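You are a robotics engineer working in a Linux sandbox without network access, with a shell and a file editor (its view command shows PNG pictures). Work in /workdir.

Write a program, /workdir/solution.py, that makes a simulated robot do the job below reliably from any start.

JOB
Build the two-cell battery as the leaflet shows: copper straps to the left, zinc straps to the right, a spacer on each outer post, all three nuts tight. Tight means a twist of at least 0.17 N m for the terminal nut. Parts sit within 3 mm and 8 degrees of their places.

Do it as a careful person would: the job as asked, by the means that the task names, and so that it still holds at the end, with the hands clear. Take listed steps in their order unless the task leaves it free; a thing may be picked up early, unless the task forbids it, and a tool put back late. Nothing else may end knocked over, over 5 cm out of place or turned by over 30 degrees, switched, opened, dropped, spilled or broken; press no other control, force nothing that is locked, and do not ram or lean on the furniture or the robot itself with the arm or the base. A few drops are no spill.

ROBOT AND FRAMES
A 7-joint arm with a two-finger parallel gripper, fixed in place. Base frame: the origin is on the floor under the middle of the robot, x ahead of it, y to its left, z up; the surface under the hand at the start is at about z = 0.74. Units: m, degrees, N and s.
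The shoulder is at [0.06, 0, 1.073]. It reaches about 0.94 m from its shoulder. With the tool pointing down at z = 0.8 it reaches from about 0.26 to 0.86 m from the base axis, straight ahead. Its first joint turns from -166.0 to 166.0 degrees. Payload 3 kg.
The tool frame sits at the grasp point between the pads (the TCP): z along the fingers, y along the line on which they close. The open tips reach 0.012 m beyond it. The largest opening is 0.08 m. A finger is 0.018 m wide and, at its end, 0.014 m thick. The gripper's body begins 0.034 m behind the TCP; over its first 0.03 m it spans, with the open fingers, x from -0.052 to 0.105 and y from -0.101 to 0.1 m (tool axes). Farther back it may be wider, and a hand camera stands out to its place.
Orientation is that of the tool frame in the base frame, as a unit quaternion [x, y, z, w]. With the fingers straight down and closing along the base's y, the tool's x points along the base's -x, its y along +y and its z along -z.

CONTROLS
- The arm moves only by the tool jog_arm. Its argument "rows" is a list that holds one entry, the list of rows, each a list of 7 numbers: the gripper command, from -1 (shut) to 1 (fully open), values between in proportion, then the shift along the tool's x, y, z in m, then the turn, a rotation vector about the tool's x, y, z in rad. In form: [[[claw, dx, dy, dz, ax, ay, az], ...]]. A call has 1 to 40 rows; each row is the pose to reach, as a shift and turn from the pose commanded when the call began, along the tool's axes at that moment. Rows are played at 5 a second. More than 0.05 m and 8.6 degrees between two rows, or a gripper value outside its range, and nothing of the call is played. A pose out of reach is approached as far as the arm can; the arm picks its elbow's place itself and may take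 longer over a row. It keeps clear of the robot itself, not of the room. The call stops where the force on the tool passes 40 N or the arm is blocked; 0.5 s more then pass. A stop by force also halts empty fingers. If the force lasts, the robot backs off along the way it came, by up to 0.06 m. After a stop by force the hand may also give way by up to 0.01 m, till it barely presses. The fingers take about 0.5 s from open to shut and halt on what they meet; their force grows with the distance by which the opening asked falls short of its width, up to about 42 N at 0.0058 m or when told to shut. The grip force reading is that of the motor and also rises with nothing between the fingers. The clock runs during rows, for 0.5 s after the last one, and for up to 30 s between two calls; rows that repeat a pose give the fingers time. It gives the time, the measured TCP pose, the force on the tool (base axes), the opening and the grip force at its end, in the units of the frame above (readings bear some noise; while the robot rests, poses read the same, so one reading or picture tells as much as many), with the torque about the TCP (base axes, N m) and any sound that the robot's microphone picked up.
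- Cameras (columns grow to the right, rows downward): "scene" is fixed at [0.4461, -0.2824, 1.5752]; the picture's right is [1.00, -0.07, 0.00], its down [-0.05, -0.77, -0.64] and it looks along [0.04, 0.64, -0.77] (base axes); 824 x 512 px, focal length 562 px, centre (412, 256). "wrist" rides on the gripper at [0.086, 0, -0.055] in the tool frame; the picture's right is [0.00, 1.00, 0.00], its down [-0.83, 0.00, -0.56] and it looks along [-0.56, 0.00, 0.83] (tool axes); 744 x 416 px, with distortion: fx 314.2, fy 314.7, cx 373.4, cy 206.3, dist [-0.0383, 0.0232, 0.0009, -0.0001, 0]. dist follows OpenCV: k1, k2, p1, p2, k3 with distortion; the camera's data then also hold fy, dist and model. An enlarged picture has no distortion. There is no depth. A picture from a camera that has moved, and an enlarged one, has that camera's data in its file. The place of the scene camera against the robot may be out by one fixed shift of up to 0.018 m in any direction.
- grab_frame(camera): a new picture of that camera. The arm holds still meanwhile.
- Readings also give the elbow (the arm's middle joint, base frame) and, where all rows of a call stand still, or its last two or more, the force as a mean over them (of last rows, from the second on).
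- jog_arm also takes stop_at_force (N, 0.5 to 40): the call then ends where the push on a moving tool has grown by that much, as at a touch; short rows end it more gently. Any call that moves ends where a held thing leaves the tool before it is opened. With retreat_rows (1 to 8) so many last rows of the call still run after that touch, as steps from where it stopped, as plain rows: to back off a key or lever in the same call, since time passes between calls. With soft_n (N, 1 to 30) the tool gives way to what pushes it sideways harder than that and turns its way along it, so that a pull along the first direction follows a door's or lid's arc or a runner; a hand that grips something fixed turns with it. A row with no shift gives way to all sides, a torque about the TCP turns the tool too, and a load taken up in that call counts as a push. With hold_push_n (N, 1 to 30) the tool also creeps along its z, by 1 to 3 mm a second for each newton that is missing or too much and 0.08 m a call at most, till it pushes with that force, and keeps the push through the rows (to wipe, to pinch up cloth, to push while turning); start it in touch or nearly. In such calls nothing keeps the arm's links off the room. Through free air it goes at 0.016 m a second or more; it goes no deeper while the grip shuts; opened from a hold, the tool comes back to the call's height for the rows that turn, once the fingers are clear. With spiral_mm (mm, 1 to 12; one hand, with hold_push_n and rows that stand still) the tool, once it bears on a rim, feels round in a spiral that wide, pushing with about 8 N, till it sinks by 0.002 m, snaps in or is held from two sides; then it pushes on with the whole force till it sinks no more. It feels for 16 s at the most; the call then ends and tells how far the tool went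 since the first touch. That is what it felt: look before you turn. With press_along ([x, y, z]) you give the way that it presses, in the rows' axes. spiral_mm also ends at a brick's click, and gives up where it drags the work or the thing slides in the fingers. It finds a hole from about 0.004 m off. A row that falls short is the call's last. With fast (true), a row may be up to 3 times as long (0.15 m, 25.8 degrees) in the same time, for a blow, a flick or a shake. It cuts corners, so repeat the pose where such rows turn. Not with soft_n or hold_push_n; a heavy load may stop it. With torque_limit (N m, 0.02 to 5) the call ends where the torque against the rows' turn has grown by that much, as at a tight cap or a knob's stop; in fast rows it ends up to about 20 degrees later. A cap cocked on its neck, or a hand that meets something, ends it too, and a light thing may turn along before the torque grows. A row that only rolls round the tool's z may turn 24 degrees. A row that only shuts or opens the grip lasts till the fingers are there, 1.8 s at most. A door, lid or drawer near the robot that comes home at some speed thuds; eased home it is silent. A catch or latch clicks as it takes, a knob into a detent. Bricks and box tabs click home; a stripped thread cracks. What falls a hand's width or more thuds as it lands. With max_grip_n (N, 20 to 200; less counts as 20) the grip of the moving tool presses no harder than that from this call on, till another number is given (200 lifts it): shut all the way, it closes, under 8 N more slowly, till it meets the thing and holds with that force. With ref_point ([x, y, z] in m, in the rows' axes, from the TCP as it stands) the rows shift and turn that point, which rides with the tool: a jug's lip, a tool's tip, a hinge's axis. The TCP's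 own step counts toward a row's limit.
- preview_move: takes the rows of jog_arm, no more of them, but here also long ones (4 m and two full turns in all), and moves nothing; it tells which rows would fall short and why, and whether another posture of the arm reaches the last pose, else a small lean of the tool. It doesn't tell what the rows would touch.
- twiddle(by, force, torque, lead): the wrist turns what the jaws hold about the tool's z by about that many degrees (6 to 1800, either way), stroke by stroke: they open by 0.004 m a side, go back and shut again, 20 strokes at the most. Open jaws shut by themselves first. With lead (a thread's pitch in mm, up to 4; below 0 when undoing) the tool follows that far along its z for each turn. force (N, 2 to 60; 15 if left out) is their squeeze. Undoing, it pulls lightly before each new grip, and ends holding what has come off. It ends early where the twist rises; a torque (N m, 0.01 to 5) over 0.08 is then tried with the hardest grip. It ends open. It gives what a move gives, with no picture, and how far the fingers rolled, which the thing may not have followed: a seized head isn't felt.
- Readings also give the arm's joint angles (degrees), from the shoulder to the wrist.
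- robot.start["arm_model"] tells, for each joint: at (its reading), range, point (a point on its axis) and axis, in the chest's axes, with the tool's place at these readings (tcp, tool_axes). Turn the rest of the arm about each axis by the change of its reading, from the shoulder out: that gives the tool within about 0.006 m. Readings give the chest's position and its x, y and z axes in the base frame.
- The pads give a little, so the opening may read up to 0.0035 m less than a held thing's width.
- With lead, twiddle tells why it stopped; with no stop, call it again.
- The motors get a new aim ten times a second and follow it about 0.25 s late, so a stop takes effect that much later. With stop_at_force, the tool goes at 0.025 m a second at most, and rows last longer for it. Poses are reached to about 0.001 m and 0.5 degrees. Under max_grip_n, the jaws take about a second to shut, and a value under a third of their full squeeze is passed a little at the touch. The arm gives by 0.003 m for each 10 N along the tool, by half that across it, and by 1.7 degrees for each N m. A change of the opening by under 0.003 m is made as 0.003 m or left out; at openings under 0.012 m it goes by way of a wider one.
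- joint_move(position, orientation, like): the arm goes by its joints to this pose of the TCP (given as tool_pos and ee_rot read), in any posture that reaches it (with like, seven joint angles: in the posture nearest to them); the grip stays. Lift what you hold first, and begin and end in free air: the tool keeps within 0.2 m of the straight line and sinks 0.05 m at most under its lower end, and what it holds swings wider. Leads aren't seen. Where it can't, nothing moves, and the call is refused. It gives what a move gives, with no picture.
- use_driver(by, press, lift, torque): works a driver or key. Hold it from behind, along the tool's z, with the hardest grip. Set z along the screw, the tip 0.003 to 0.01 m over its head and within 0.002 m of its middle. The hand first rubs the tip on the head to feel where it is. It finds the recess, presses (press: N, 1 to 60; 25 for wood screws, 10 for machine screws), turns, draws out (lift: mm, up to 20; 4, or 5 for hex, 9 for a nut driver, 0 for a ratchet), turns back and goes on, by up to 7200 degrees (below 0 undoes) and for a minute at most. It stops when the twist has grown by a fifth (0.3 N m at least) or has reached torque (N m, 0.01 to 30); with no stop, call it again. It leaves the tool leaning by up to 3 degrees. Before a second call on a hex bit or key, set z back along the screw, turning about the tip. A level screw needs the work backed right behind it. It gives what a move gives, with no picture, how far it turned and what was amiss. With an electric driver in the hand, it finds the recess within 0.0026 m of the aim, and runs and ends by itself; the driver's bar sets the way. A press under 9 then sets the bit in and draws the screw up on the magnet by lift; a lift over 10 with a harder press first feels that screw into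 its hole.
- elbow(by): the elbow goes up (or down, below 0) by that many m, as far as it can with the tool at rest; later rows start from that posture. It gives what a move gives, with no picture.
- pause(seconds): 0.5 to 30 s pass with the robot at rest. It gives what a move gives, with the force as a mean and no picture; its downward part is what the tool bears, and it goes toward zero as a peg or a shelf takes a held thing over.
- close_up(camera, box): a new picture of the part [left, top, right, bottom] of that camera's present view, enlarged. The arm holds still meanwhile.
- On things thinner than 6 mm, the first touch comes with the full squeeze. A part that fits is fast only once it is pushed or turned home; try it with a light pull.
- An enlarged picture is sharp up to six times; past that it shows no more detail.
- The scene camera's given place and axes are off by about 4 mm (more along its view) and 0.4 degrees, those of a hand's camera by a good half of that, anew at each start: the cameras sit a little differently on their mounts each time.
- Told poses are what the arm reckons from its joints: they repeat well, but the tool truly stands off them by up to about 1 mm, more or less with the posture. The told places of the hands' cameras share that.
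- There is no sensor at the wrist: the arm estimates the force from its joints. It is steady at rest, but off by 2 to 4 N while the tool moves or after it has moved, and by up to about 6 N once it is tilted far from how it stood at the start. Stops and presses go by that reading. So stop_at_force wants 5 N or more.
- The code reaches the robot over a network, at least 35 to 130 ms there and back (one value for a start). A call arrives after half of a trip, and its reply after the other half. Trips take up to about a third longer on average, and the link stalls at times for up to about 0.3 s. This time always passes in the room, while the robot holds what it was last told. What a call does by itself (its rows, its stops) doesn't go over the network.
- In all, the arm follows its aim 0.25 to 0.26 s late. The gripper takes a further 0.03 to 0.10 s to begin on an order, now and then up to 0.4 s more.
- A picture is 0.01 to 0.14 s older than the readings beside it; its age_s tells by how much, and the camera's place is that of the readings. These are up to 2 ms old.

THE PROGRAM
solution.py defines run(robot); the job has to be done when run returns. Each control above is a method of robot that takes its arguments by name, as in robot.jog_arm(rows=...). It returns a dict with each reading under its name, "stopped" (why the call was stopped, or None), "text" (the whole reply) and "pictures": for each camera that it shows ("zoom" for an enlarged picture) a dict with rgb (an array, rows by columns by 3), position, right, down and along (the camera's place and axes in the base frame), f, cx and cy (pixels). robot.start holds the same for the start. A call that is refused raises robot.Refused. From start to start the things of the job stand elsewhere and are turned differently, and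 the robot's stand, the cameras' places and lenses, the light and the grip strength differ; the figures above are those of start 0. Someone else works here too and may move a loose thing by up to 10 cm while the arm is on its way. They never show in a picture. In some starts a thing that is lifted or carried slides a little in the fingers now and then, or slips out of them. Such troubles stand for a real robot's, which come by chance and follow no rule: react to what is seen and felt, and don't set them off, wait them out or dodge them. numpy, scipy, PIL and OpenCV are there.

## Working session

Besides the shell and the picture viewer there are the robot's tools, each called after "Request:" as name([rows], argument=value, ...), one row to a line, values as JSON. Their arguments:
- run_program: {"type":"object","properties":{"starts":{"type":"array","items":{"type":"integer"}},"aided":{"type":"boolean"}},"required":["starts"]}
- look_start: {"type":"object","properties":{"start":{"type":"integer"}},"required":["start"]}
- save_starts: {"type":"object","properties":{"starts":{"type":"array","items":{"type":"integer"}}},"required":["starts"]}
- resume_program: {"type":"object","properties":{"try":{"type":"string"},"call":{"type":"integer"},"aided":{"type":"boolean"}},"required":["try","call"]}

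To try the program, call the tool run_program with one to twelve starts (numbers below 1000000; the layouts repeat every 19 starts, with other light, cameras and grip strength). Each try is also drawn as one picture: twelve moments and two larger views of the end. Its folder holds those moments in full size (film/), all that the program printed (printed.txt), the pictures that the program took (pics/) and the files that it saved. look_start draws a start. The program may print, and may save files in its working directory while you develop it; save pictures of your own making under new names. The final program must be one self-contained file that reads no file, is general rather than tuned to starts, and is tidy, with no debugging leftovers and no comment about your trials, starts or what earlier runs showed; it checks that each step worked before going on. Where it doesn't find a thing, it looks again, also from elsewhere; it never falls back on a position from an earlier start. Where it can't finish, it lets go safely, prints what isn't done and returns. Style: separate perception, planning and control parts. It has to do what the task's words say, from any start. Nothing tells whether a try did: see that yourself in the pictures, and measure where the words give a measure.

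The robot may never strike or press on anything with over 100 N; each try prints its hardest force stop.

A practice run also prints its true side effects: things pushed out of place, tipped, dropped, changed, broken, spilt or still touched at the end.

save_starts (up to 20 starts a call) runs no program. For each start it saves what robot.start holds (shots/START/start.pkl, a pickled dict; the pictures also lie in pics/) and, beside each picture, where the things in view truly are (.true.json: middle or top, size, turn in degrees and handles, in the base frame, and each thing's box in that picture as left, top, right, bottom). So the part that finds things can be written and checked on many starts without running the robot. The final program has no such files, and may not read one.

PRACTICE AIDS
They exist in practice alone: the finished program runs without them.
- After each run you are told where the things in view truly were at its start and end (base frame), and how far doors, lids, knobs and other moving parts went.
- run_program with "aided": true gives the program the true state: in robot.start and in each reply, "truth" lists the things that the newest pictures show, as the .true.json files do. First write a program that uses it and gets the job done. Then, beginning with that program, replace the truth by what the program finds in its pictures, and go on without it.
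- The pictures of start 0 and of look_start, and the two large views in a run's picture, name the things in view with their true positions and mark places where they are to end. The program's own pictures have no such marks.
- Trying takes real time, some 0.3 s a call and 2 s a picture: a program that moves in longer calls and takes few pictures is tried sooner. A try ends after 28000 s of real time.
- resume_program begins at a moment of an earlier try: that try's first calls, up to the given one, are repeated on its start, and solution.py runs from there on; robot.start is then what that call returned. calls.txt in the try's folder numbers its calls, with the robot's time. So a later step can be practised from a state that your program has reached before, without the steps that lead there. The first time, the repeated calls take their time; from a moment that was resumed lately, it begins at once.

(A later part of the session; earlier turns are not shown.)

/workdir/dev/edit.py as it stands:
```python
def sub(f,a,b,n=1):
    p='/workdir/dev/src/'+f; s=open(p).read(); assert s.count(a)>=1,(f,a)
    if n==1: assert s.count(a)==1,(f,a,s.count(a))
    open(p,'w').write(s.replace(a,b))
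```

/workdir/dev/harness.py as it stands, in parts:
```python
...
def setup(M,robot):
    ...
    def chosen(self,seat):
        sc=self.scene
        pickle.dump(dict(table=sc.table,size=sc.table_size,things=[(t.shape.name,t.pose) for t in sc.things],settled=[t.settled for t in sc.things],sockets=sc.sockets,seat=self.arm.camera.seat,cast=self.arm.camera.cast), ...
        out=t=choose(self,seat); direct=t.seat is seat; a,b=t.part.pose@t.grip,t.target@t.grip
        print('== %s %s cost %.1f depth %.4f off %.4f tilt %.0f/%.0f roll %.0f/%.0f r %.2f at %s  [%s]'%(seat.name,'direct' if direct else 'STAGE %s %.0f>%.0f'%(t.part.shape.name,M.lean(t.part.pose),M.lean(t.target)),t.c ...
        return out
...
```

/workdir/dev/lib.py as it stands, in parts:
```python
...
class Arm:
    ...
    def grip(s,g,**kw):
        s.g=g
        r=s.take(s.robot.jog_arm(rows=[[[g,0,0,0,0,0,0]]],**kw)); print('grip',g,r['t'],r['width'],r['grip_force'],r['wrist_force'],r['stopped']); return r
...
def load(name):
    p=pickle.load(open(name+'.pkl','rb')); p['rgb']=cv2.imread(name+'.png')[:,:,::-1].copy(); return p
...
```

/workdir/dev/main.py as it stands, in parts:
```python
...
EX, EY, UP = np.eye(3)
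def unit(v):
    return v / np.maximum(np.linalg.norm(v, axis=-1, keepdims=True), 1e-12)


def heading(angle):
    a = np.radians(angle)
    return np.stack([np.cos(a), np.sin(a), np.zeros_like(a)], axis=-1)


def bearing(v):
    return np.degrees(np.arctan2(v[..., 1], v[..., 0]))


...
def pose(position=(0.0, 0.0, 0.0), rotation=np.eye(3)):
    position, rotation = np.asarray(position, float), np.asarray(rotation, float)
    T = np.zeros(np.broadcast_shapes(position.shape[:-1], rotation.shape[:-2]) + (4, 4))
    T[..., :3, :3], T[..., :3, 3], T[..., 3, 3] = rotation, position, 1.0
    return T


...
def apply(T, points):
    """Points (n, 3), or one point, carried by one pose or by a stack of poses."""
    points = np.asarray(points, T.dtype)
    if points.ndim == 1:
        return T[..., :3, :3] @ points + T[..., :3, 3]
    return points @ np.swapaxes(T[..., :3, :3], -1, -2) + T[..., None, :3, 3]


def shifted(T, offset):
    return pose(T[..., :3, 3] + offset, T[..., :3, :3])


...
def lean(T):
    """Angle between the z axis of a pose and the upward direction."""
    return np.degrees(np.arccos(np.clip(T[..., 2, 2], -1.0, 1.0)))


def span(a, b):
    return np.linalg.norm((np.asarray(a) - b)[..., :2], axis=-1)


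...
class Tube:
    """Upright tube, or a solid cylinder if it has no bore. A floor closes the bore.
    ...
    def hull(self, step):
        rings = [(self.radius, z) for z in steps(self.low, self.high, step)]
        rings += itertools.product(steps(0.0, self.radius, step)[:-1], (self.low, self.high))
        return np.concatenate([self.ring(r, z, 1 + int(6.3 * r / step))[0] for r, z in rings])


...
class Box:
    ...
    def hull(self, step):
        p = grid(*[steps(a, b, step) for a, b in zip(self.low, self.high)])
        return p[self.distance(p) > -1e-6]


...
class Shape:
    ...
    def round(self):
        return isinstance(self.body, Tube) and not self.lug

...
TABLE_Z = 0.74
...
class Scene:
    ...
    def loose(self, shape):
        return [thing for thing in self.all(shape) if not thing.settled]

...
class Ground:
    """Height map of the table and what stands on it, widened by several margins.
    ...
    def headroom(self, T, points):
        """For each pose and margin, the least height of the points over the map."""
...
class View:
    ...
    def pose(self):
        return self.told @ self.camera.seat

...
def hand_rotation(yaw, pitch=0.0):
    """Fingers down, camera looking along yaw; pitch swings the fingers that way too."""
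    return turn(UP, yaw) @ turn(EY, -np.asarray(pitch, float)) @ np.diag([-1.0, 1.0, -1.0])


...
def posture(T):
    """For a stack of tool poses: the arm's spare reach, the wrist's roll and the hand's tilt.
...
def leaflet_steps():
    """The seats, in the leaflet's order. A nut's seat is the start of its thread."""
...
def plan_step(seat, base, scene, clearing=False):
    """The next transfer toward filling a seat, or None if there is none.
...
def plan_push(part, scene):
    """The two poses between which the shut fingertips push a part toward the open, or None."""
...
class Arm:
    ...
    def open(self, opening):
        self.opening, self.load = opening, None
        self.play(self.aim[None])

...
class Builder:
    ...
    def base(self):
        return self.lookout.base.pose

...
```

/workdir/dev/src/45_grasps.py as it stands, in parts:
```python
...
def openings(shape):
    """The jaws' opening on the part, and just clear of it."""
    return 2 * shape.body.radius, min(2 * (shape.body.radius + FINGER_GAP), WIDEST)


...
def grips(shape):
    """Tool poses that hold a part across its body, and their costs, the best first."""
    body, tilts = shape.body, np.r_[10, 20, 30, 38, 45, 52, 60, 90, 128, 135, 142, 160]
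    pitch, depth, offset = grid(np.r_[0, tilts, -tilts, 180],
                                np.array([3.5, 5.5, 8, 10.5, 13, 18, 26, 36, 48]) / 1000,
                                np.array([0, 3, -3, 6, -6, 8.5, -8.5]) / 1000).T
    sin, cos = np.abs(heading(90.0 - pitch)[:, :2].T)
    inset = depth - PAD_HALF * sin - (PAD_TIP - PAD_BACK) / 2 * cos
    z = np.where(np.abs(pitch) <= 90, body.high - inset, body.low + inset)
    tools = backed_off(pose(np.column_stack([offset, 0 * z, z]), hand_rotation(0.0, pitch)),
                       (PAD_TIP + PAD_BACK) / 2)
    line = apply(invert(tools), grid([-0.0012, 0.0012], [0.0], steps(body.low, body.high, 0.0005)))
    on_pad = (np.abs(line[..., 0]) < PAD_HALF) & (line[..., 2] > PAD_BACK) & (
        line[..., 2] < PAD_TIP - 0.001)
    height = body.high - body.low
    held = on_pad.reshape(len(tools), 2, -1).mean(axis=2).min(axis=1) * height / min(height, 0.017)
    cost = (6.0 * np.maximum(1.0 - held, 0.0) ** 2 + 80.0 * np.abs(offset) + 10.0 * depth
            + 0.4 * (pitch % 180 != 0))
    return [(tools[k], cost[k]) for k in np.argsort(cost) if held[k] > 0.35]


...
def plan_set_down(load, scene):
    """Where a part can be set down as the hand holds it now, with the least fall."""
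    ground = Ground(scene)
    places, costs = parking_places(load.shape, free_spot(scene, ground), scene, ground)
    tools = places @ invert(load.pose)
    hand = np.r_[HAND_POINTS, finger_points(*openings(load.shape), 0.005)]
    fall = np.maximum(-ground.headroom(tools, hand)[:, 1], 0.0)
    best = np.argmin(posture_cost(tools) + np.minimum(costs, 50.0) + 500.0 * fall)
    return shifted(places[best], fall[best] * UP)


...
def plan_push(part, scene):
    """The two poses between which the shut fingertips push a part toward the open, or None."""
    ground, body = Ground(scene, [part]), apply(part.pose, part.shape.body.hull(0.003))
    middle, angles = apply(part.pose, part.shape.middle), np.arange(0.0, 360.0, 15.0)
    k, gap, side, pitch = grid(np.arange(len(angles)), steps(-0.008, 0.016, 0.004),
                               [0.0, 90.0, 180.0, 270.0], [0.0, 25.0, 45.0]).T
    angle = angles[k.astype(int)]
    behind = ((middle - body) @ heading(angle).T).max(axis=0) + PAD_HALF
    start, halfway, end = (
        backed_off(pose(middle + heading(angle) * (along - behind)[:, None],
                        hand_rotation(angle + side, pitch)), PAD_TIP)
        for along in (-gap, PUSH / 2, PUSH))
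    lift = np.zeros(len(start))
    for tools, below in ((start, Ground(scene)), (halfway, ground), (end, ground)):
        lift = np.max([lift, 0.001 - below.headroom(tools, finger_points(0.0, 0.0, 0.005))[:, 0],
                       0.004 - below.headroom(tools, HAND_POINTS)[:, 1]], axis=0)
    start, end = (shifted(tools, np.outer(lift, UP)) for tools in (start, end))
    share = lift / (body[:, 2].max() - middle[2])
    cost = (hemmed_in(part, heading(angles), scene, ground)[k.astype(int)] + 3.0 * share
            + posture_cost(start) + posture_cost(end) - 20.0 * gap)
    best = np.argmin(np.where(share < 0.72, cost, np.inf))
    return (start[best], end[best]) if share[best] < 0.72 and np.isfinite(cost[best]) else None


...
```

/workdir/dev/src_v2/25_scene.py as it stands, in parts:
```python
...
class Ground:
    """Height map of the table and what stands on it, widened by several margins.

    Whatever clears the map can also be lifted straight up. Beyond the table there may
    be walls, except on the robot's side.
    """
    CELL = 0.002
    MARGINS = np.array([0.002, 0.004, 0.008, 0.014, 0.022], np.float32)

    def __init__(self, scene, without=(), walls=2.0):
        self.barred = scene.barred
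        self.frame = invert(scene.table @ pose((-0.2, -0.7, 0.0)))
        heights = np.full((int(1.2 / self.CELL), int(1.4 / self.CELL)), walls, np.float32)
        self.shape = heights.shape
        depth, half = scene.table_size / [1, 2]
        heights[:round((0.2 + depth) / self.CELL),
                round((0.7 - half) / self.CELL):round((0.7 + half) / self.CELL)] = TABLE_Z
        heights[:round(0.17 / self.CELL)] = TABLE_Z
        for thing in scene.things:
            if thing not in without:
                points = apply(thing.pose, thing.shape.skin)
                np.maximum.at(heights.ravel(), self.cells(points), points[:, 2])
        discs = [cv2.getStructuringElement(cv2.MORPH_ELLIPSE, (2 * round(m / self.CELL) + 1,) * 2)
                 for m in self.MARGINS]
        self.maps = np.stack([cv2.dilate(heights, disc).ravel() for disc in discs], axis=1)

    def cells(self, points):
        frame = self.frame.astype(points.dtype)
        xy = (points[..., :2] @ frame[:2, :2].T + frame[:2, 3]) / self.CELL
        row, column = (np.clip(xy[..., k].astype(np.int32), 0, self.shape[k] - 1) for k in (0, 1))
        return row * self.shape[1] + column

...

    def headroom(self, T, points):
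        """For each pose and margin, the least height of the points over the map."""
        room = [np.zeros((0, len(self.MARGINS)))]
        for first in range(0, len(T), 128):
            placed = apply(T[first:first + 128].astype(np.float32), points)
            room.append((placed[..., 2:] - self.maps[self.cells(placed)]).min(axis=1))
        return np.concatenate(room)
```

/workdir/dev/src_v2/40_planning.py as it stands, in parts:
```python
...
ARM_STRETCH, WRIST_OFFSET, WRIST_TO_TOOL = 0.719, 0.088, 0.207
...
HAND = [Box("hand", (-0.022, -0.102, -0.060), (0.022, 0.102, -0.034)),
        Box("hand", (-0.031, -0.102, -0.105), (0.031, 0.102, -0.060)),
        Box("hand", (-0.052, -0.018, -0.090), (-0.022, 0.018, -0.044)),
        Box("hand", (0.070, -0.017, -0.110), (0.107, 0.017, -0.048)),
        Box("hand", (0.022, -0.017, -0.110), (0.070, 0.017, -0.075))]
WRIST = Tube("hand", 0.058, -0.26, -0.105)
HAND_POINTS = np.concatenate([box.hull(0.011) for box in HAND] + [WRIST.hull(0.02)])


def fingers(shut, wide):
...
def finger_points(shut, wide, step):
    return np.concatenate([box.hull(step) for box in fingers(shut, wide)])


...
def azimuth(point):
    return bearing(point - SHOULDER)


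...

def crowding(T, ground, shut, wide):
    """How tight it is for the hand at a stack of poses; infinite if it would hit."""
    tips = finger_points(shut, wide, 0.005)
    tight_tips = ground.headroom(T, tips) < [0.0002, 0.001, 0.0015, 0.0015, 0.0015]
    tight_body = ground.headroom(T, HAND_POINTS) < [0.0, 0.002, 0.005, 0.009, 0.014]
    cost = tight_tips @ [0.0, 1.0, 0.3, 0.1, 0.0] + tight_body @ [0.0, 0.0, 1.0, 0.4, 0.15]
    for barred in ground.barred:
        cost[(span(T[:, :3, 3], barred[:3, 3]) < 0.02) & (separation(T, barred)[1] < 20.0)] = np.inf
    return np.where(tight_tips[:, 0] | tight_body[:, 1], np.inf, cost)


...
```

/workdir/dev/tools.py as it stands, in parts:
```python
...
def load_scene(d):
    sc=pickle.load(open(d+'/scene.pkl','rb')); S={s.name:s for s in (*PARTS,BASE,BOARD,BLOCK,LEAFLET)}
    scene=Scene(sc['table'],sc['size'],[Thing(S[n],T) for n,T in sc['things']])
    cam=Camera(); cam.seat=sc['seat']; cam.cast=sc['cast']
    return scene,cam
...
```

```bash
cd /workdir; cp -r dev/src dev/src_v3; (python /tmp/nom.py 0 > /tmp/nom0a.txt & python /tmp/nom.py 1 > /tmp/nom1a.txt; wait); cat /tmp/nom0a.txt /tmp/nom1a.txt; cd dev; python - <<'E'
from edit import sub
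sub('40_planning.py','''HAND_POINTS = np.concatenate([box.hull(0.011) for box in HAND] + [WRIST.hull(0.02)])
''','''HAND_POINTS = np.concatenate([box.hull(0.011) for box in HAND] + [WRIST.hull(0.02)])
KNUCKLE_POINTS = Tube("arm", 0.053, -0.057, 0.130, x=WRIST_OFFSET).hull(0.012)
''')
sub('40_planning.py','''def crowding(T, ground, shut, wide):''','''def body_room(T, ground):
    """The headroom of the hand's body and of the knuckle, in which the forearm ends.

    The knuckle's axis lies across the arm and the tool, and it stands out to the left.
    """
    z, left = T[:, :3, 2], heading(azimuth(T[:, :3, 3]) + 90.0)
    inward = unit(np.cross(left, z))
    knuckle = pose(apply(T, -WRIST_TO_TOOL * UP), np.stack([inward, -z, np.cross(z, inward)], -1))
    return np.minimum(ground.headroom(T, HAND_POINTS), ground.headroom(knuckle, KNUCKLE_POINTS))


def crowding(T, ground, shut, wide):''')
sub('40_planning.py','tight_body = ground.headroom(T, HAND_POINTS) <','tight_body = body_room(T, ground) <')
sub('45_grasps.py','0.004 - below.headroom(tools, HAND_POINTS)[:, 1]]','0.004 - body_room(tools, below)[:, 1]]')
sub('45_grasps.py','''    hand = np.r_[HAND_POINTS, finger_points(*openings(load.shape), 0.005)]
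    fall = np.maximum(-ground.headroom(tools, hand)[:, 1], 0.0)
''','''    tips = ground.headroom(tools, finger_points(*openings(load.shape), 0.005))
    fall = np.maximum(-np.minimum(tips, body_room(tools, ground))[:, 1], 0.0)
''')
E
cd ..; python dev/build.py; (python /tmp/nom.py 0 > /tmp/nom0b.txt & python /tmp/nom.py 1 > /tmp/nom1b.txt; wait); echo; diff <(cat /tmp/nom0a.txt /tmp/nom1a.txt) <(cat /tmp/nom0b.txt /tmp/nom1b.txt)
```

```text
L18 1.8 1.8 1.4 1.4 1.7 *por13.5 1.7 1.9 1.9 0.3 0.3 0.5 0.5 3.0
L4 2.1 2.1 1.4 1.8 1.7 3.7 1.9 1.9 0.2 0.2 0.3 0.3 0.6
L2 1.8 2.3 1.4 1.4 1.7 1.7 1.9 1.9 0.2 0.3 0.5 0.6 0.6
L10 1.9 1.9 1.4 1.6 1.7 1.8 1.9 2.7 0.3 0.3 0.5 0.5 1.5
L8 1.9 1.8 1.5 1.7 1.7 1.7 1.9 2.1 0.2 0.2 0.5 0.5 0.5
L6 2.1 2.1 1.4 2.1 1.7 1.8 1.9 1.9 0.2 0.2 0.5 0.3 0.4
L14 2.1 1.9 2.6 3.8 1.7 4.0 1.9 1.9 0.2 1.4 0.2 0.3 0.3
L12 1.9 2.1 4.0 7.1 1.9 2.5 1.9 1.9 0.2 0.2 0.5 0.3 0.5
L0 2.1 1.9 1.6 2.6 1.7 1.7 1.9 1.9 0.2 0.3 0.3 0.5 1.4
L13 1.8 1.8 1.4 1.5 1.7 1.7 1.9 1.9 0.2 0.3 0.5 0.5 1.8
L15 2.1 2.1 1.4 7.3 1.7 1.7 1.9 2.1 0.3 1.9 0.2 0.2 0.3
L11 *cop6.4 2.1 1.8 1.4 1.7 1.7 1.7 1.9 1.9 0.3 0.3 0.3 0.3 1.4
L17 1.9 2.6 1.6 *cop10.0 1.4 1.7 1.7 1.9 1.9 0.9 2.3 0.5 0.7 5.7
L7 2.1 2.3 1.4 1.4 1.7 1.7 1.9 1.9 0.2 0.3 0.2 0.3 2.7
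L3 1.8 1.8 1.4 1.5 1.7 1.7 1.9 2.1 0.2 0.2 0.5 0.5 1.5
L9 2.1 2.4 1.8 4.9 1.7 1.7 1.9 1.9 0.2 0.9 0.6 0.3 0.5
L5 1.9 1.9 1.4 1.6 1.7 1.7 1.9 1.9 3.3 7.4 2.8 0.6 1.3
L1 1.9 1.9 1.6 1.9 1.7 2.1 1.9 1.9 0.2 0.2 1.9 1.5 1.6

1,6c1,6
< L18 1.8 1.8 1.4 1.4 1.7 *por13.5 1.7 1.9 1.9 0.3 0.3 0.5 0.5 3.0
< L4 2.1 2.1 1.4 1.8 1.7 3.7 1.9 1.9 0.2 0.2 0.3 0.3 0.6
< L2 1.8 2.3 1.4 1.4 1.7 1.7 1.9 1.9 0.2 0.3 0.5 0.6 0.6
< L10 1.9 1.9 1.4 1.6 1.7 1.8 1.9 2.7 0.3 0.3 0.5 0.5 1.5
< L8 1.9 1.8 1.5 1.7 1.7 1.7 1.9 2.1 0.2 0.2 0.5 0.5 0.5
< L6 2.1 2.1 1.4 2.1 1.7 1.8 1.9 1.9 0.2 0.2 0.5 0.3 0.4
---
> L18 1.8 1.8 1.4 1.6 1.7 *por15.1 1.7 1.9 1.9 0.3 0.3 0.5 0.5 3.0
> L4 2.1 2.1 1.9 2.4 1.7 3.7 1.9 1.9 0.2 0.2 0.3 0.3 0.6
> L2 1.8 4.0 1.4 1.4 1.7 1.7 1.9 1.9 0.2 0.3 0.5 0.6 0.6
> L10 1.9 2.7 1.4 1.9 1.7 1.8 1.9 2.7 0.3 0.3 0.5 0.5 1.5
> L8 1.9 2.1 1.5 1.9 1.7 1.7 1.9 2.1 0.2 0.2 0.5 0.5 0.5
> L6 2.1 2.4 1.4 4.0 1.7 1.8 1.9 1.9 0.2 0.2 0.5 0.3 0.4
9c9
< L0 2.1 1.9 1.6 2.6 1.7 1.7 1.9 1.9 0.2 0.3 0.3 0.5 1.4
---
> L0 2.1 1.9 2.4 2.6 1.7 1.7 1.9 1.9 0.2 0.3 0.3 0.5 1.4
12c12
< L11 *cop6.4 2.1 1.8 1.4 1.7 1.7 1.7 1.9 1.9 0.3 0.3 0.3 0.3 1.4
---
> L11 *cop6.4 2.1 2.8 1.4 1.7 1.7 1.7 1.9 1.9 0.3 0.3 0.3 0.3 1.4
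18c18
< L1 1.9 1.9 1.6 1.9 1.7 2.1 1.9 1.9 0.2 0.2 1.9 1.5 1.6
---
> L1 1.9 2.1 1.6 1.9 1.7 2.1 1.9 1.9 0.2 0.2 1.9 1.5 1.6
```

```bash
cd /workdir/dev; python - <<'E'
from edit import sub
sub('25_scene.py','''    def headroom(self, T, points):
        """For each pose and margin, the least height of the points over the map."""
        room = [np.zeros((0, len(self.MARGINS)))]
        for first in range(0, len(T), 128):
            placed = apply(T[first:first + 128].astype(np.float32), points)
            room.append((placed[..., 2:] - self.maps[self.cells(placed)]).min(axis=1))
        return np.concatenate(room)
''','''    def headroom(self, T, points, walls=True):
        """For each pose and margin, the least height of the points over the map."""
        room = [np.zeros((0, len(self.MARGINS)))]
        for first in range(0, len(T), 128):
            placed = apply(T[first:first + 128].astype(np.float32), points)
            heights = self.maps[self.cells(placed)]
            if not walls:
                heights[heights == self.WALL] = TABLE_Z
            room.append((placed[..., 2:] - heights).min(axis=1))
        return np.concatenate(room)
''')
sub('25_scene.py','''    CELL = 0.002
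''','''    CELL, WALL = 0.002, 2.0
''')
sub('25_scene.py','walls=2.0):','walls=WALL):')
sub('40_planning.py','''    return np.minimum(ground.headroom(T, HAND_POINTS), ground.headroom(knuckle, KNUCKLE_POINTS))
''','''    return np.minimum(ground.headroom(T, HAND_POINTS),
                      ground.headroom(knuckle, KNUCKLE_POINTS, walls=False))
''')
E
cd ..; python dev/build.py; (python /tmp/nom.py 0 > /tmp/nom0b.txt & python /tmp/nom.py 1 > /tmp/nom1b.txt; wait); echo; diff <(cat /tmp/nom0a.txt /tmp/nom1a.txt) <(cat /tmp/nom0b.txt /tmp/nom1b.txt)
```

```text
1c1
< L18 1.8 1.8 1.4 1.4 1.7 *por13.5 1.7 1.9 1.9 0.3 0.3 0.5 0.5 3.0
---
> L18 1.8 1.8 1.4 1.4 1.7 *por15.1 1.7 1.9 1.9 0.3 0.3 0.5 0.5 3.0
```

```bash
cd /workdir; ls -d runs/*_start* | awk -F start '{ if ($2%19==18) print }'; cat > /tmp/far.py <<'E'
import sys; sys.path.insert(0,'/workdir/dev')
from cover import *
rng=np.random.default_rng(0)
for d in ['/workdir/runs/025_start113']:
  for k in range(14):
    scene,_=load_scene(d); base=scene.all(BASE)[0]; base.settled=True; seats=leaflet_steps()
    for seat in seats[:5]:
        t=min(scene.loose(seat.shape),key=lambda t:span(t.pose[:3,3],SHOULDER)); t.pose=base.pose@seat.pose; t.settled=True
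    pot=scene.loose(POT)[0]; off=np.r_[rng.uniform(-.007,.007,2),0]*(k>0); pot.pose=shifted(pot.pose,off)
    t=plan_step(seats[5],base.pose,scene)
    if t is None: print(off,'NONE',plan_push(pot,scene) is not None); continue
    a=t.part.pose@t.grip; g=Ground(scene,[pot])
    print(off.round(4),'r %.3f'%span(pot.pose[:3,3],SHOULDER),t.seat is not None,'cost %.1f'%t.cost,'tcp',a[:3,3].round(3),'tilt %.0f'%(180-lean(a)),'dir %.0f'%(bearing(a[:3,2])-azimuth(a[:3,3])),'spare %.3f'%posture(a[None])[0][0],body_room(a[None],g)[0].round(3),'grip z %.3f off %.4f'%(t.grip[2,3],span(t.grip[:3,3],0)))
E
python /tmp/far.py
```

```text
runs/013_start56
runs/023_start113
runs/024_start113
runs/025_start113
[ 0. -0.  0.] r 0.908 False cost 15.1 tcp [0.904 0.308 0.82 ] tilt 38 dir -5 spare 0.002 [0.011 0.011 0.011 0.009 0.009] grip z 0.079 off 0.0097
[-0.0064 -0.0068  0.    ] r 0.900 False cost 11.9 tcp [0.906 0.304 0.82 ] tilt 38 dir -5 spare 0.002 [0.012 0.011 0.011 0.01  0.009] grip z 0.079 off 0.0012
[0.0044 0.0058 0.    ] NONE False
[0.0015 0.0032 0.    ] NONE False
[0.0006 0.0061 0.    ] NONE False
[ 0.0044 -0.007   0.    ] r 0.910 False cost 16.4 tcp [0.914 0.302 0.827] tilt 45 dir 10 spare 0.002 [0.008 0.008 0.007 0.007 0.006] grip z 0.086 off 0.0044
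[ 0.005  -0.0065  0.    ] NONE False
[ 0.0032 -0.0045  0.    ] r 0.910 False cost 16.3 tcp [0.913 0.304 0.827] tilt 45 dir 10 spare 0.003 [0.008 0.007 0.007 0.007 0.006] grip z 0.086 off 0.0044
[0.0051 0.0006 0.    ] NONE False
[-0.0028 -0.0011  0.    ] r 0.905 False cost 13.2 tcp [0.904 0.308 0.82 ] tilt 38 dir -5 spare 0.003 [0.011 0.011 0.01  0.009 0.009] grip z 0.079 off 0.0072
[-0.0066 -0.0053  0.    ] r 0.900 False cost 12.0 tcp [0.903 0.303 0.82 ] tilt 38 dir 10 spare 0.004 [0.024 0.024 0.024 0.023 0.023] grip z 0.079 off 0.0042
[0.0024 0.0021 0.    ] NONE False
[ 0.0016 -0.0016  0.    ] r 0.909 False cost 16.2 tcp [0.911 0.307 0.827] tilt 45 dir 10 spare 0.003 [0.008 0.007 0.007 0.006 0.006] grip z 0.086 off 0.0044
[0.007  0.0067 0.    ] NONE False
```

```bash
cd /workdir; grep -n -A8 "== right porous pot" runs/013_start56/log.txt | cut -c1-250 | head -30; python - <<'E'
import json,glob
for s in (18,37,56):
    for f in glob.glob(f'/workdir/shots/{s}/pics/*scene*.true.json'):
        t=json.load(open(f)); t=t if isinstance(t,list) else list(t.values())[0]
        print(s,[(x['name'][:6],x['centre']) for x in t if 'pot' in x['name'] or 'base' in x['name']])
E
grep -c "" runs/023_start113/calls.txt; grep -n "leant" -r runs/*/calls.txt runs/*/log.txt | cut -c1-200 | head
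```

```text
159:== right porous pot STAGE cost 13.2 depth 0.0152 off 0.0044 tilt 45/45 roll -5/41 r 0.90 at [0.912 0.31  0.741]  [real 494 cpu 54 s 367 MB]
160-#116 jog n=20  t=281 p=[0.8543, 0.3062, 0.9174] F=[-3.8, -0.6, 0.5] w=0.0800 j=[41, 57, -24, 75, 39, 11, -22]  
161-#117 jog n=8  t=283 p=[0.8708, 0.3001, 0.8585] F=[-2.1, -1.7, 2.8] w=0.0800 j=[36, 66, -20, 67, 41, 6, -19]  
162-#118 look v027 f=566
163-  locate porous pot q0.67 s1.00 moved [-0.7 -1.5 -1.6] rot [-0.  -0.1 -0. ] lean 0.1 TRUTH d=[-0.7 -1.0 -0.3] tilt 0
164-  NOT SEATED right porous pot [144.5 -246.4 -16.5] lean 0.1 yaw 0.0
165-#119 jog n=3  t=285 p=[0.8691, 0.2977, 0.8574] F=[-1.3, -0.7, 2.7] w=0.0500 j=[36, 66, -19, 68, 41, 6, -20]  
166-#120 jog n=15 {'stop_at_force': 8.0} t=288 p=[0.9074, 0.3081, 0.819] F=[-2.6, -0.9, 1.7] w=0.0441 j=[32, 85, -27, 38, 35, 16, -6]  
167-#121 jog n=1 {'max_grip_n': 22.0} t=290 p=[0.9074, 0.308, 0.8187] F=[-2.3, -0.8, 1.2] w=0.0326 j=[32, 85, -27, 38, 35, 16, -6]  
--
182:== right porous pot direct cost 2.2 depth 0.0080 off 0.0000 tilt 0/0 roll 41/102 r 0.52 at [0.287 0.471 0.74 ]  [real 563 cpu 58 s 367 MB]
183-#134 jog n=21  t=324 p=[0.2872, 0.4708, 0.8806] F=[-0.4, -1.9, 0.8] w=0.0796 j=[62, 13, 2, 133, -1, 34, -40]  
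184-#135 look v030 f=784
185-  locate porous pot q0.66 s1.00 moved [-0.4 2.3 1.2] rot [-0.   0.1 -0. ] lean 0.1 TRUTH d=[-0.9 -0.8 1.3] tilt 0
186-  NOT SEATED right porous pot [-179.0 312.1 -14.8] lean 0.1 yaw 0.0
187-#136 jog n=3  t=326 p=[0.2869, 0.4731, 0.8819] F=[0.9, -2.1, -0.2] w=0.0495 j=[62, 14, 2, 132, -1, 34, -40]  
188-#137 jog n=14 {'stop_at_force': 8.0} t=329 p=[0.2869, 0.4739, 0.8274] F=[-1.0, -1.9, 1.6] w=0.0435 j=[62, 21, 3, 132, -2, 27, -39]  
189-#138 jog n=1 {'max_grip_n': 22.0} t=330 p=[0.2868, 0.4739, 0.8277] F=[-1.0, -2.0, 1.9] w=0.0324 j=[62, 21, 3, 132, -2, 27, -39]  
190-#139 jog n=24  t=336 p=[0.6354, 0.3813, 0.9663] F=[-1.6, -1.4, -0.7] w=0.0324 j=[38, 31, -5, 91, 3, 59, -103]  
499
runs/025_start113/log.txt:36:#24 jog n=14 {'stop_at_force': 8.0} t=79 p=[0.9093, 0.3092, 0.8268] F=[4.3, 1.9, 2.0] M=-0.14 g=0 w=0.0440 j=[25, 81, -10, 40, 6, 14, 7]  {'the forearm leant on something,
runs/025_start113/log.txt:37:#25 jog n=1 {'max_grip_n': 22.0} t=81 p=[0.9096, 0.3094, 0.8279] F=[4.1, 3.6, 0.9] M=-0.31 g=20 w=0.0325 j=[25, 81, -11, 40, 6, 14, 7]  {'the forearm leant on something, u
runs/025_start113/log.txt:38:#26 jog n=22  t=86 p=[0.6323, 0.3791, 0.9663] F=[5.1, 1.4, 0.6] M=0.12 g=20 w=0.0325 j=[4, 26, 30, 124, 1, -10, -20]  {'the forearm leant on something, up to 10 N': ''}Traceback (most recent call last):
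  File "<stdin>", line 5, in <module>
TypeError: 'float' object is not iterable
```

```bash
cd /workdir; cat > /tmp/far2.py <<'E'
import sys; sys.path.insert(0,'/workdir/dev')
from cover import *
d='/workdir/runs/025_start113'
scene,_=load_scene(d); base=scene.all(BASE)[0]; base.settled=True
pot=max(scene.all(POT),key=lambda t:span(t.pose[:3,3],SHOULDER)); g=Ground(scene,[pot])
p=pickle.load(open(d+'/v010.pkl','rb')); T=pose([0.9093, 0.3092, 0.8268],p['tR'])
print(body_room(T[None],g), 180-lean(T), bearing(T[:3,2])-azimuth(T[:3,3]),posture(T[None]))
print('post',apply(base.pose,(0.1,0,STUD_TOP)))
for tilt in (36,38,40,42,45,48,52):
    row=[]
    for dr in (-10,-5,0,5,10,15,20):
        R=hand_rotation(azimuth(pot.pose[:3,3])+dr,tilt)
        T=pose(pot.pose[:3,3]+[0,0,.082]-heading(azimuth(pot.pose[:3,3])+dr)*.008,R)
        row.append('%5.1f/%5.1f'%(1000*posture(T[None])[0][0],1000*body_room(T[None],g)[0,1]))
    print(tilt,' '.join(row))
E
python /tmp/far2.py
```

```text
[[-0.0068 -0.0068 -0.0068 -0.0073 -0.0078]] 44.84927033917913 -4.9447261711777255 (array([0.0049]), array([49.9548]), array([44.8493]))
post [0.6714 0.3461 0.8612]
36  -2.5/ 23.6  -1.6/ 22.0  -1.2/ 26.3  -1.6/ 31.9  -2.5/ 36.3  -4.1/ 37.8  -6.3/ 40.7
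38   0.1/ 11.7   1.0/ 14.7   1.3/ 19.0   1.0/ 23.3   0.1/ 29.0  -1.4/ 30.5  -3.7/ 33.4
40   2.4/  4.2   3.2/  7.3   3.5/ 11.7   3.2/ 16.5   2.4/ 20.5   0.9/ 22.0  -1.3/ 24.8
42   4.3/ -3.3   5.1/ -0.2   5.4/  4.3   5.1/  9.6   4.3/ 13.5   2.9/ 14.9   0.8/ 17.8
45   6.6/-14.5   7.3/-11.4   7.5/ -6.9   7.3/ -1.0   6.6/  2.9   5.4/  4.3   3.5/  7.1
48   8.2/-25.8   8.7/-22.7   8.8/-17.5   8.7/-11.7   8.2/ -8.4   7.2/ -6.9   5.6/ -4.1
52   9.2/-40.8   9.3/-37.7   9.4/-31.8   9.3/-26.1   9.2/-22.5   8.7/-22.1   7.5/-18.2
```

```bash
cd /workdir; python - <<'E'
import json,glob
for s in (18,37,56,0,19,5,24,43):
    for f in glob.glob(f'/workdir/shots/{s}/pics/*scene*.true.json'):
        t=json.load(open(f)); t=[v for v in t.values() if isinstance(v,list) and v and isinstance(v[0],dict)][0]
        print(s,[(x['name'][:6],x['centre']) for x in t if 'pot' in x['name'] or 'base' in x['name']])
E
cd dev; python - <<'E'
from edit import sub
sub('45_grasps.py','np.r_[10, 20, 30, 38, 45, 52, 60, 90,','np.r_[10, 20, 30, 38, 42, 45, 52, 60, 90,')
sub('40_planning.py','Tube("arm", 0.053, -0.057, 0.130,','Tube("arm", 0.052, -0.057, 0.130,')
E
cd ..; python /tmp/far.py
```

```text
18 [('porous', [0.912, 0.31, 0.781]), ('porous', [0.623, 0.13, 0.781])]
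37 [('porous', [0.912, 0.31, 0.781]), ('porous', [0.623, 0.13, 0.781])]
56 [('porous', [0.912, 0.31, 0.781]), ('porous', [0.623, 0.129, 0.781])]
0 [('porous', [0.671, 0.38, 0.781]), ('porous', [0.56, 0.009, 0.781])]
19 [('porous', [0.671, 0.38, 0.781]), ('porous', [0.56, 0.009, 0.781])]
5 [('porous', [0.609, 0.26, 0.781]), ('porous', [0.439, 0.357, 0.781])]
24 [('porous', [0.609, 0.26, 0.781]), ('porous', [0.439, 0.357, 0.781])]
43 [('porous', [0.609, 0.26, 0.781]), ('porous', [0.439, 0.357, 0.781])]
[ 0. -0.  0.] r 0.908 False cost 13.9 tcp [0.907 0.307 0.82 ] tilt 42 dir 10 spare 0.003 [0.012 0.011 0.011 0.01  0.01 ] grip z 0.079 off 0.0073
[-0.0064 -0.0068  0.    ] r 0.900 True cost 10.9 tcp [0.909 0.305 0.827] tilt 42 dir 10 spare 0.004 [0.019 0.019 0.019 0.018 0.018] grip z 0.086 off 0.0017
[0.0044 0.0058 0.    ] NONE False
[0.0015 0.0032 0.    ] r 0.911 False cost 15.7 tcp [0.907 0.309 0.82 ] tilt 42 dir 10 spare 0.003 [0.012 0.011 0.011 0.01  0.009] grip z 0.079 off 0.0098
[0.0006 0.0061 0.    ] r 0.911 False cost 15.7 tcp [0.906 0.312 0.82 ] tilt 42 dir 10 spare 0.003 [0.011 0.011 0.01  0.01  0.009] grip z 0.079 off 0.0098
[ 0.0044 -0.007   0.    ] r 0.910 False cost 15.7 tcp [0.909 0.299 0.82 ] tilt 42 dir 10 spare 0.004 [0.012 0.012 0.011 0.011 0.01 ] grip z 0.079 off 0.0098
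[ 0.005  -0.0065  0.    ] r 0.911 False cost 15.8 tcp [0.91  0.299 0.82 ] tilt 42 dir 10 spare 0.003 [0.012 0.012 0.011 0.011 0.01 ] grip z 0.079 off 0.0098
[ 0.0032 -0.0045  0.    ] r 0.910 False cost 15.4 tcp [0.913 0.304 0.825] tilt 45 dir 10 spare 0.002 [0.007 0.006 0.006 0.006 0.005] grip z 0.084 off 0.0044
[0.0051 0.0006 0.    ] NONE False
[-0.0028 -0.0011  0.    ] r 0.905 False cost 13.1 tcp [0.907 0.307 0.82 ] tilt 42 dir 10 spare 0.003 [0.012 0.011 0.011 0.01  0.01 ] grip z 0.079 off 0.0043
[-0.0066 -0.0053  0.    ] r 0.900 True cost 11.0 tcp [0.908 0.306 0.827] tilt 42 dir 10 spare 0.004 [0.019 0.019 0.019 0.018 0.017] grip z 0.086 off 0.0017
[0.0024 0.0021 0.    ] r 0.911 False cost 15.8 tcp [0.907 0.308 0.82 ] tilt 42 dir 10 spare 0.003 [0.012 0.011 0.011 0.01  0.01 ] grip z 0.079 off 0.0098
[ 0.0016 -0.0016  0.    ] r 0.909 False cost 14.1 tcp [0.909 0.305 0.82 ] tilt 42 dir 10 spare 0.002 [0.012 0.011 0.011 0.01  0.01 ] grip z 0.079 off 0.0073
[0.007  0.0067 0.    ] NONE False
```

```bash
cd /workdir; cat dev/nuts.py; ls runs/023_start106 | head; grep -n "twiddle" runs/023_start106/calls.txt | head -30; grep -l "g=2[0-4] w=0.02[12]" runs/02*/log.txt
```

```text
import sys,re,pickle,numpy as np
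for r in sys.argv[1:]:
    d='/workdir/runs/'+r; L=open(d+'/log.txt').read().split('\n'); out=[]
    for i,l in enumerate(L):
        if l.startswith('== ') and ' nut' in l: out.append('\n  '+l[3:9])
        if ' twi ' in l:
            p=np.array(eval(re.search(r'p=(\[.*?\])',l).group(1)))
            v=next((re.search(r'look (v\d+)',x).group(1) for x in L[i:] if ' look ' in x),None)
            tr=[t for t in pickle.load(open(f'{d}/{v}.pkl','rb'))['truth'] or [] if t['name']=='terminal nut'] if v else []
            t=min(tr,key=lambda t:np.linalg.norm(p-t['centre'])) if tr else None
            out.append('%s/%s%s%s>%s'%(re.search(r"rolled': (-?\d+)",l).group(1),re.search(r"strokes': (\d+)",l).group(1),'!' if 'asked for' in l else '?' if 'STOP' in l else '','H' if 'heard' in l else '',t and '%d,%.0f'%(1000*t['foot_top_z'][0],t['yaw'])))
    print(r,' '.join(out))
calls.txt
film
film.png
pics
printed.txt
solution.py
225:225 580.1 s twiddle
233:233 664.5 s twiddle
313:313 931.3 s twiddle
392:392 1174.3 s twiddle
472:472 1429.4 s twiddle
496:496 1533.4 s twiddle
505:505 1618.5 s twiddle
584:584 1842.2 s twiddle
608:608 1949.7 s twiddle
616:616 2034.2 s twiddle
695:695 2279.6 s twiddle
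775:775 2529.8 s twiddle
855:855 2743.4 s twiddle
runs/020_start68/log.txt
runs/022_start103/log.txt
runs/022_start99/log.txt
```

```bash
cd /workdir; python dev/nuts.py 020_start68 022_start103 022_start99 022_start97 2>&1 | cut -c1-250; cat runs/023_start106/printed.txt; for r in 020_start68 022_start103 022_start99; do grep -h "max_grip_n': 32" runs/$r/log.txt | grep -o "g=[0-9]*" | sort | uniq -c | tr '\n' ' '; echo; done; grep " twi " runs/022_start99/log.txt | cut -c1-420
```

```text
020_start68 
  left n 
  left n 
  middle 
  right  
  right  
  right  
  right  
  right  
  right  
  right  
  right  
  right  
  right 
022_start103 
  left n 1160/7>853,119 1009/8!>850,-171 43/2!>850,169 
  middle 1160/7>853,160 1023/8!>850,-130 16/2!>850,-150 
  right  1150/7>853,-86 1010/8!>850,-28 2/2!>850,-45
022_start99 
  left n 1150/7>853,-54 1013/8!>850,7 31/2!>850,-10 
  middle 1150/7>853,-167 1025/9!>850,-112 44/2!>850,-127 
  right  1140/7>853,-37 1015/8!>850,10 54/2!>850,-6
022_start97 
  left n 1160/7>853,-85 1035/9!>850,-40 16/2!>850,-55 
  middle 1160/7>853,129 1024/8!>850,-168 43/2!>850,177 
  right  1160/7>853,-107 1023/8!>850,-44 44/2!>850,-58
The battery is built and its three nuts are tight.

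      4 g=26       4 g=27       4 g=28      11 g=29      13 g=30 
     24 g=26       2 g=28       9 g=29       1 g=30 
#215 twi n=0 {'by': 1800.0, 'force': 15.0, 'torque': 0.15, 'lead': 1.0} t=527 p=[0.4934, 0.5222, 0.8709] F=[-1.3, 0.4, -1.9] M=0.39 g=0 w=0.0348 j=[70, 39, -23, 96, 19, 50, 118]  {'fingers rolled': 1150.0, 'strokes': 7}
#224 twi n=0 {'by': 1800.0, 'force': 15.0, 'torque': 0.15, 'lead': 1.0} t=613 p=[0.4936, 0.5218, 0.8682] F=[0.3, 1.5, -2.5] M=0.49 g=0 w=0.0352 j=[39, 37, 13, 97, -10, 47, -26] STOP the twist at the wrist rose to the torque asked for {'fingers rolled': 1013.0, 'strokes': 8}
#303 twi n=0 {'by': 720.0, 'force': 15.0, 'torque': 0.19, 'lead': 1.0} t=824 p=[0.4933, 0.5217, 0.8681] F=[-1.0, 2.3, -1.6] M=0.19 g=0 w=0.0352 j=[28, 40, 26, 96, -21, 49, -70] STOP the twist at the wrist rose to the torque asked for {'fingers rolled': 31.0, 'strokes': 2}
#327 twi n=0 {'by': 1800.0, 'force': 15.0, 'torque': 0.15, 'lead': 1.0} t=925 p=[0.5642, 0.452, 0.8713] F=[0.7, 1.8, -1.6] M=0.35 g=0 w=0.0352 j=[61, 38, -22, 97, 18, 48, 119]  {'fingers rolled': 1150.0, 'strokes': 7}
#335 twi n=0 {'by': 1800.0, 'force': 15.0, 'torque': 0.15, 'lead': 1.0} t=1016 p=[0.5642, 0.4509, 0.8679] F=[1.0, 0.9, -2.1] M=0.47 g=0 w=0.0348 j=[28, 37, 16, 97, -13, 47, -46] STOP the twist at the wrist rose to the torque asked for {'fingers rolled': 1025.0, 'strokes': 9}
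#414 twi n=0 {'by': 720.0, 'force': 15.0, 'torque': 0.19, 'lead': 1.0} t=1225 p=[0.5645, 0.4501, 0.8678] F=[-0.6, 1.0, -3.9] M=0.39 g=0 w=0.0352 j=[25, 38, 19, 97, -16, 48, -56] STOP the twist at the wrist rose to the torque asked for {'fingers rolled': 44.0, 'strokes': 2}
#439 twi n=0 {'by': 1800.0, 'force': 15.0, 'torque': 0.15, 'lead': 1.0} t=1332 p=[0.6348, 0.3805, 0.8704] F=[0.4, 1.9, -2.5] M=0.24 g=0 w=0.0352 j=[44, 39, -12, 93, 11, 49, 114]  {'fingers rolled': 1140.0, 'strokes': 7}
#447 twi n=0 {'by': 1800.0, 'force': 15.0, 'torque': 0.15, 'lead': 1.0} t=1416 p=[0.6348, 0.3799, 0.8677] F=[0.4, 1.5, -2.2] M=0.32 g=0 w=0.0348 j=[18, 40, 19, 94, -15, 48, -39] STOP the twist at the wrist rose to the torque asked for {'fingers rolled': 1015.0, 'strokes': 8}
#526 twi n=0 {'by': 720.0, 'force': 15.0, 'torque': 0.19, 'lead': 1.0} t=1627 p=[0.6348, 0.3802, 0.8673] F=[-0.4, 0.7, -1.2] M=0.31 g=0 w=0.0352 j=[17, 40, 20, 93, -17, 49, -48] STOP the twist at the wrist rose to the torque asked for {'fingers rolled': 54.0, 'strokes': 2}
```

```bash
cd /workdir; cat dev/slips.py; python dev/slips.py 2>&1 | tail -40; grep -H "" runs/023*/printed.txt | cut -c1-200
```

```text
import sys,re,glob,pickle,numpy as np
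for d in sorted(glob.glob('/workdir/runs/01[0-9]_*')+glob.glob('/workdir/runs/0[2-9]*_*')):
    if len(sys.argv)>1 and not any(a in d for a in sys.argv[1:]): continue
    try: L=open(d+'/log.txt').read().split('\n')
    except: continue
    plan=None; shut=None
    for i,l in enumerate(L):
        if l.startswith('== '): plan=l
        if 'max_grip_n' in l: shut=l
        if 'left the tool' in l and l.startswith('#'):
            P=lambda s:np.array(eval(re.search(r'p=(\[.*?\])',s).group(1)))
            name=re.match(r'== \w+ (.*?) (direct|STAGE)',plan).group(1)
            at=np.array([float(x) for x in re.search(r'at \[(.*?)\]',plan).group(1).split()])
            TN={'jar':'battery jar','spacer':'spacer washer','nut':'terminal nut'}.get(name,name)
            pre=next(re.search(r'look (v\d+)',x).group(1) for x in L[i::-1] if ' look ' in x)
            vs=[re.search(r'look (v\d+)',x).group(1) for x in L[i:] if ' look ' in x][:2]
            tr=lambda v:[t for t in pickle.load(open(f'{d}/{v}.pkl','rb'))['truth'] or [] if t['name']==TN]
            t0=min(tr(pre),key=lambda t:np.linalg.norm(at-t['centre']),default=None)
            c=[t for v in vs for t in tr(v)]
            t=min(c,key=lambda t:np.linalg.norm(at-t['centre']),default=None)
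            print(d[-11:],'%-13s'%name,(re.search(r'depth.*?roll',plan) or [''])[0][:-4],(re.search(r' g=\d+',shut) or [''])[0],'rise %.0f side %.0f'%(1000*(P(l)-P(shut))[2],1000*np.linalg.norm((P(l)-P(shut))[:2])),re.search(r'row \d+',l).group(0),re.search(r'w=[\d.]+',l).group(0),'->',t and t0 and ('moved %.0f tilt %s'%(1000*np.linalg.norm((np.array(t['centre'])-t0['centre'])[:2]),t['tilt'])), 'heard' in l and re.search(r"'heard': '(.*?)'",l).group(1) or '')
011_start23 spacer        depth 0.0035 off 0.0000 tilt 0/0   rise 100 side 3 row 12 w=0.0000 -> moved 2 tilt 180 
013_start47 copper sleeve depth 0.0130 off 0.0000 tilt 0/0   rise 129 side 1 row 9 w=0.0335 -> moved 1 tilt 0 
013_start47 zinc rod      depth 0.0180 off 0.0000 tilt 0/0   rise 50 side 1 row 4 w=0.0000 -> moved 0 tilt 0 
/014_start8 spacer        depth 0.0055 off 0.0000 tilt 0/0   g=21 rise 84 side 1 row 7 w=0.0000 -> moved 1 tilt 0 
017_start40 jar           depth 0.0180 off 0.0000 tilt 0/0   g=21 rise 93 side 1 row 7 w=0.0347 -> moved 92 tilt 132 
017_start42 jar           depth 0.0180 off 0.0000 tilt 0/0   g=24 rise 82 side 0 row 6 w=0.0000 -> moved 11 tilt 0 
017_start42 copper sleeve depth 0.0116 off 0.0003 tilt 10/10   g=23 rise 140 side 99 row 16 w=0.0000 -> moved 160 tilt 90 thud
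020_start65 copper sleeve depth 0.0116 off 0.0003 tilt 10/10   g=18 rise 140 side 226 row 19 w=0.0213 -> moved 178 tilt 0 
020_start65 porous pot    depth 0.0105 off 0.0000 tilt 0/0   g=18 rise 139 side 173 row 19 w=0.0251 -> moved 398 tilt 0 thud
020_start68 nut           depth 0.0152 off 0.0074 tilt 45/45   g=21 rise 84 side 1 row 6 w=0.0000 -> moved 99 tilt 180 
runs/023_start102/printed.txt:The battery is built and its three nuts are tight.
runs/023_start106/printed.txt:The battery is built and its three nuts are tight.
runs/023_start107/printed.txt:right copper sleeve: the part slipped out of the fingers
runs/023_start107/printed.txt:right zinc rod: the part slipped out of the fingers
runs/023_start107/printed.txt:right nut: the part slipped out of the fingers
runs/023_start107/printed.txt:The battery is built and its three nuts are tight.
runs/023_start110/printed.txt:left copper sleeve: the part slipped out of the fingers
runs/023_start110/printed.txt:The battery is built and its three nuts are tight.
runs/023_start111/printed.txt:middle nut: the nut is not where it should be
runs/023_start111/printed.txt:The battery is built and its three nuts are tight.
runs/023_start113/printed.txt:right porous pot: the hand met something on its way to the part
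runs/023_start113/printed.txt:right porous pot: the hand met something on its way to the part
runs/023_start113/printed.txt:right porous pot: the hand met something on its way to the part
runs/023_start113/printed.txt:right porous pot: the hand met something on its way to the part
runs/023_start113/printed.txt:right porous pot: the hand met something on its way to the part
runs/023_start113/printed.txt:right porous pot: the hand met something on its way to the part
runs/023_start113/printed.txt:right porous pot: the hand met something on its way to the part
runs/023_start113/printed.txt:right porous pot: the hand met something on its way to the part
runs/023_start113/printed.txt:middle nut: the nut is not where it should be
runs/023_start113/printed.txt:The battery is built and its three nuts are tight.
runs/023_start115/printed.txt:middle nut: the nut is not where it should be
runs/023_start115/printed.txt:The battery is built and its three nuts are tight.
runs/023_start124/printed.txt:left jar: the part slipped out of the fingers
runs/023_start124/printed.txt:The battery is built and its three nuts are tight.
```

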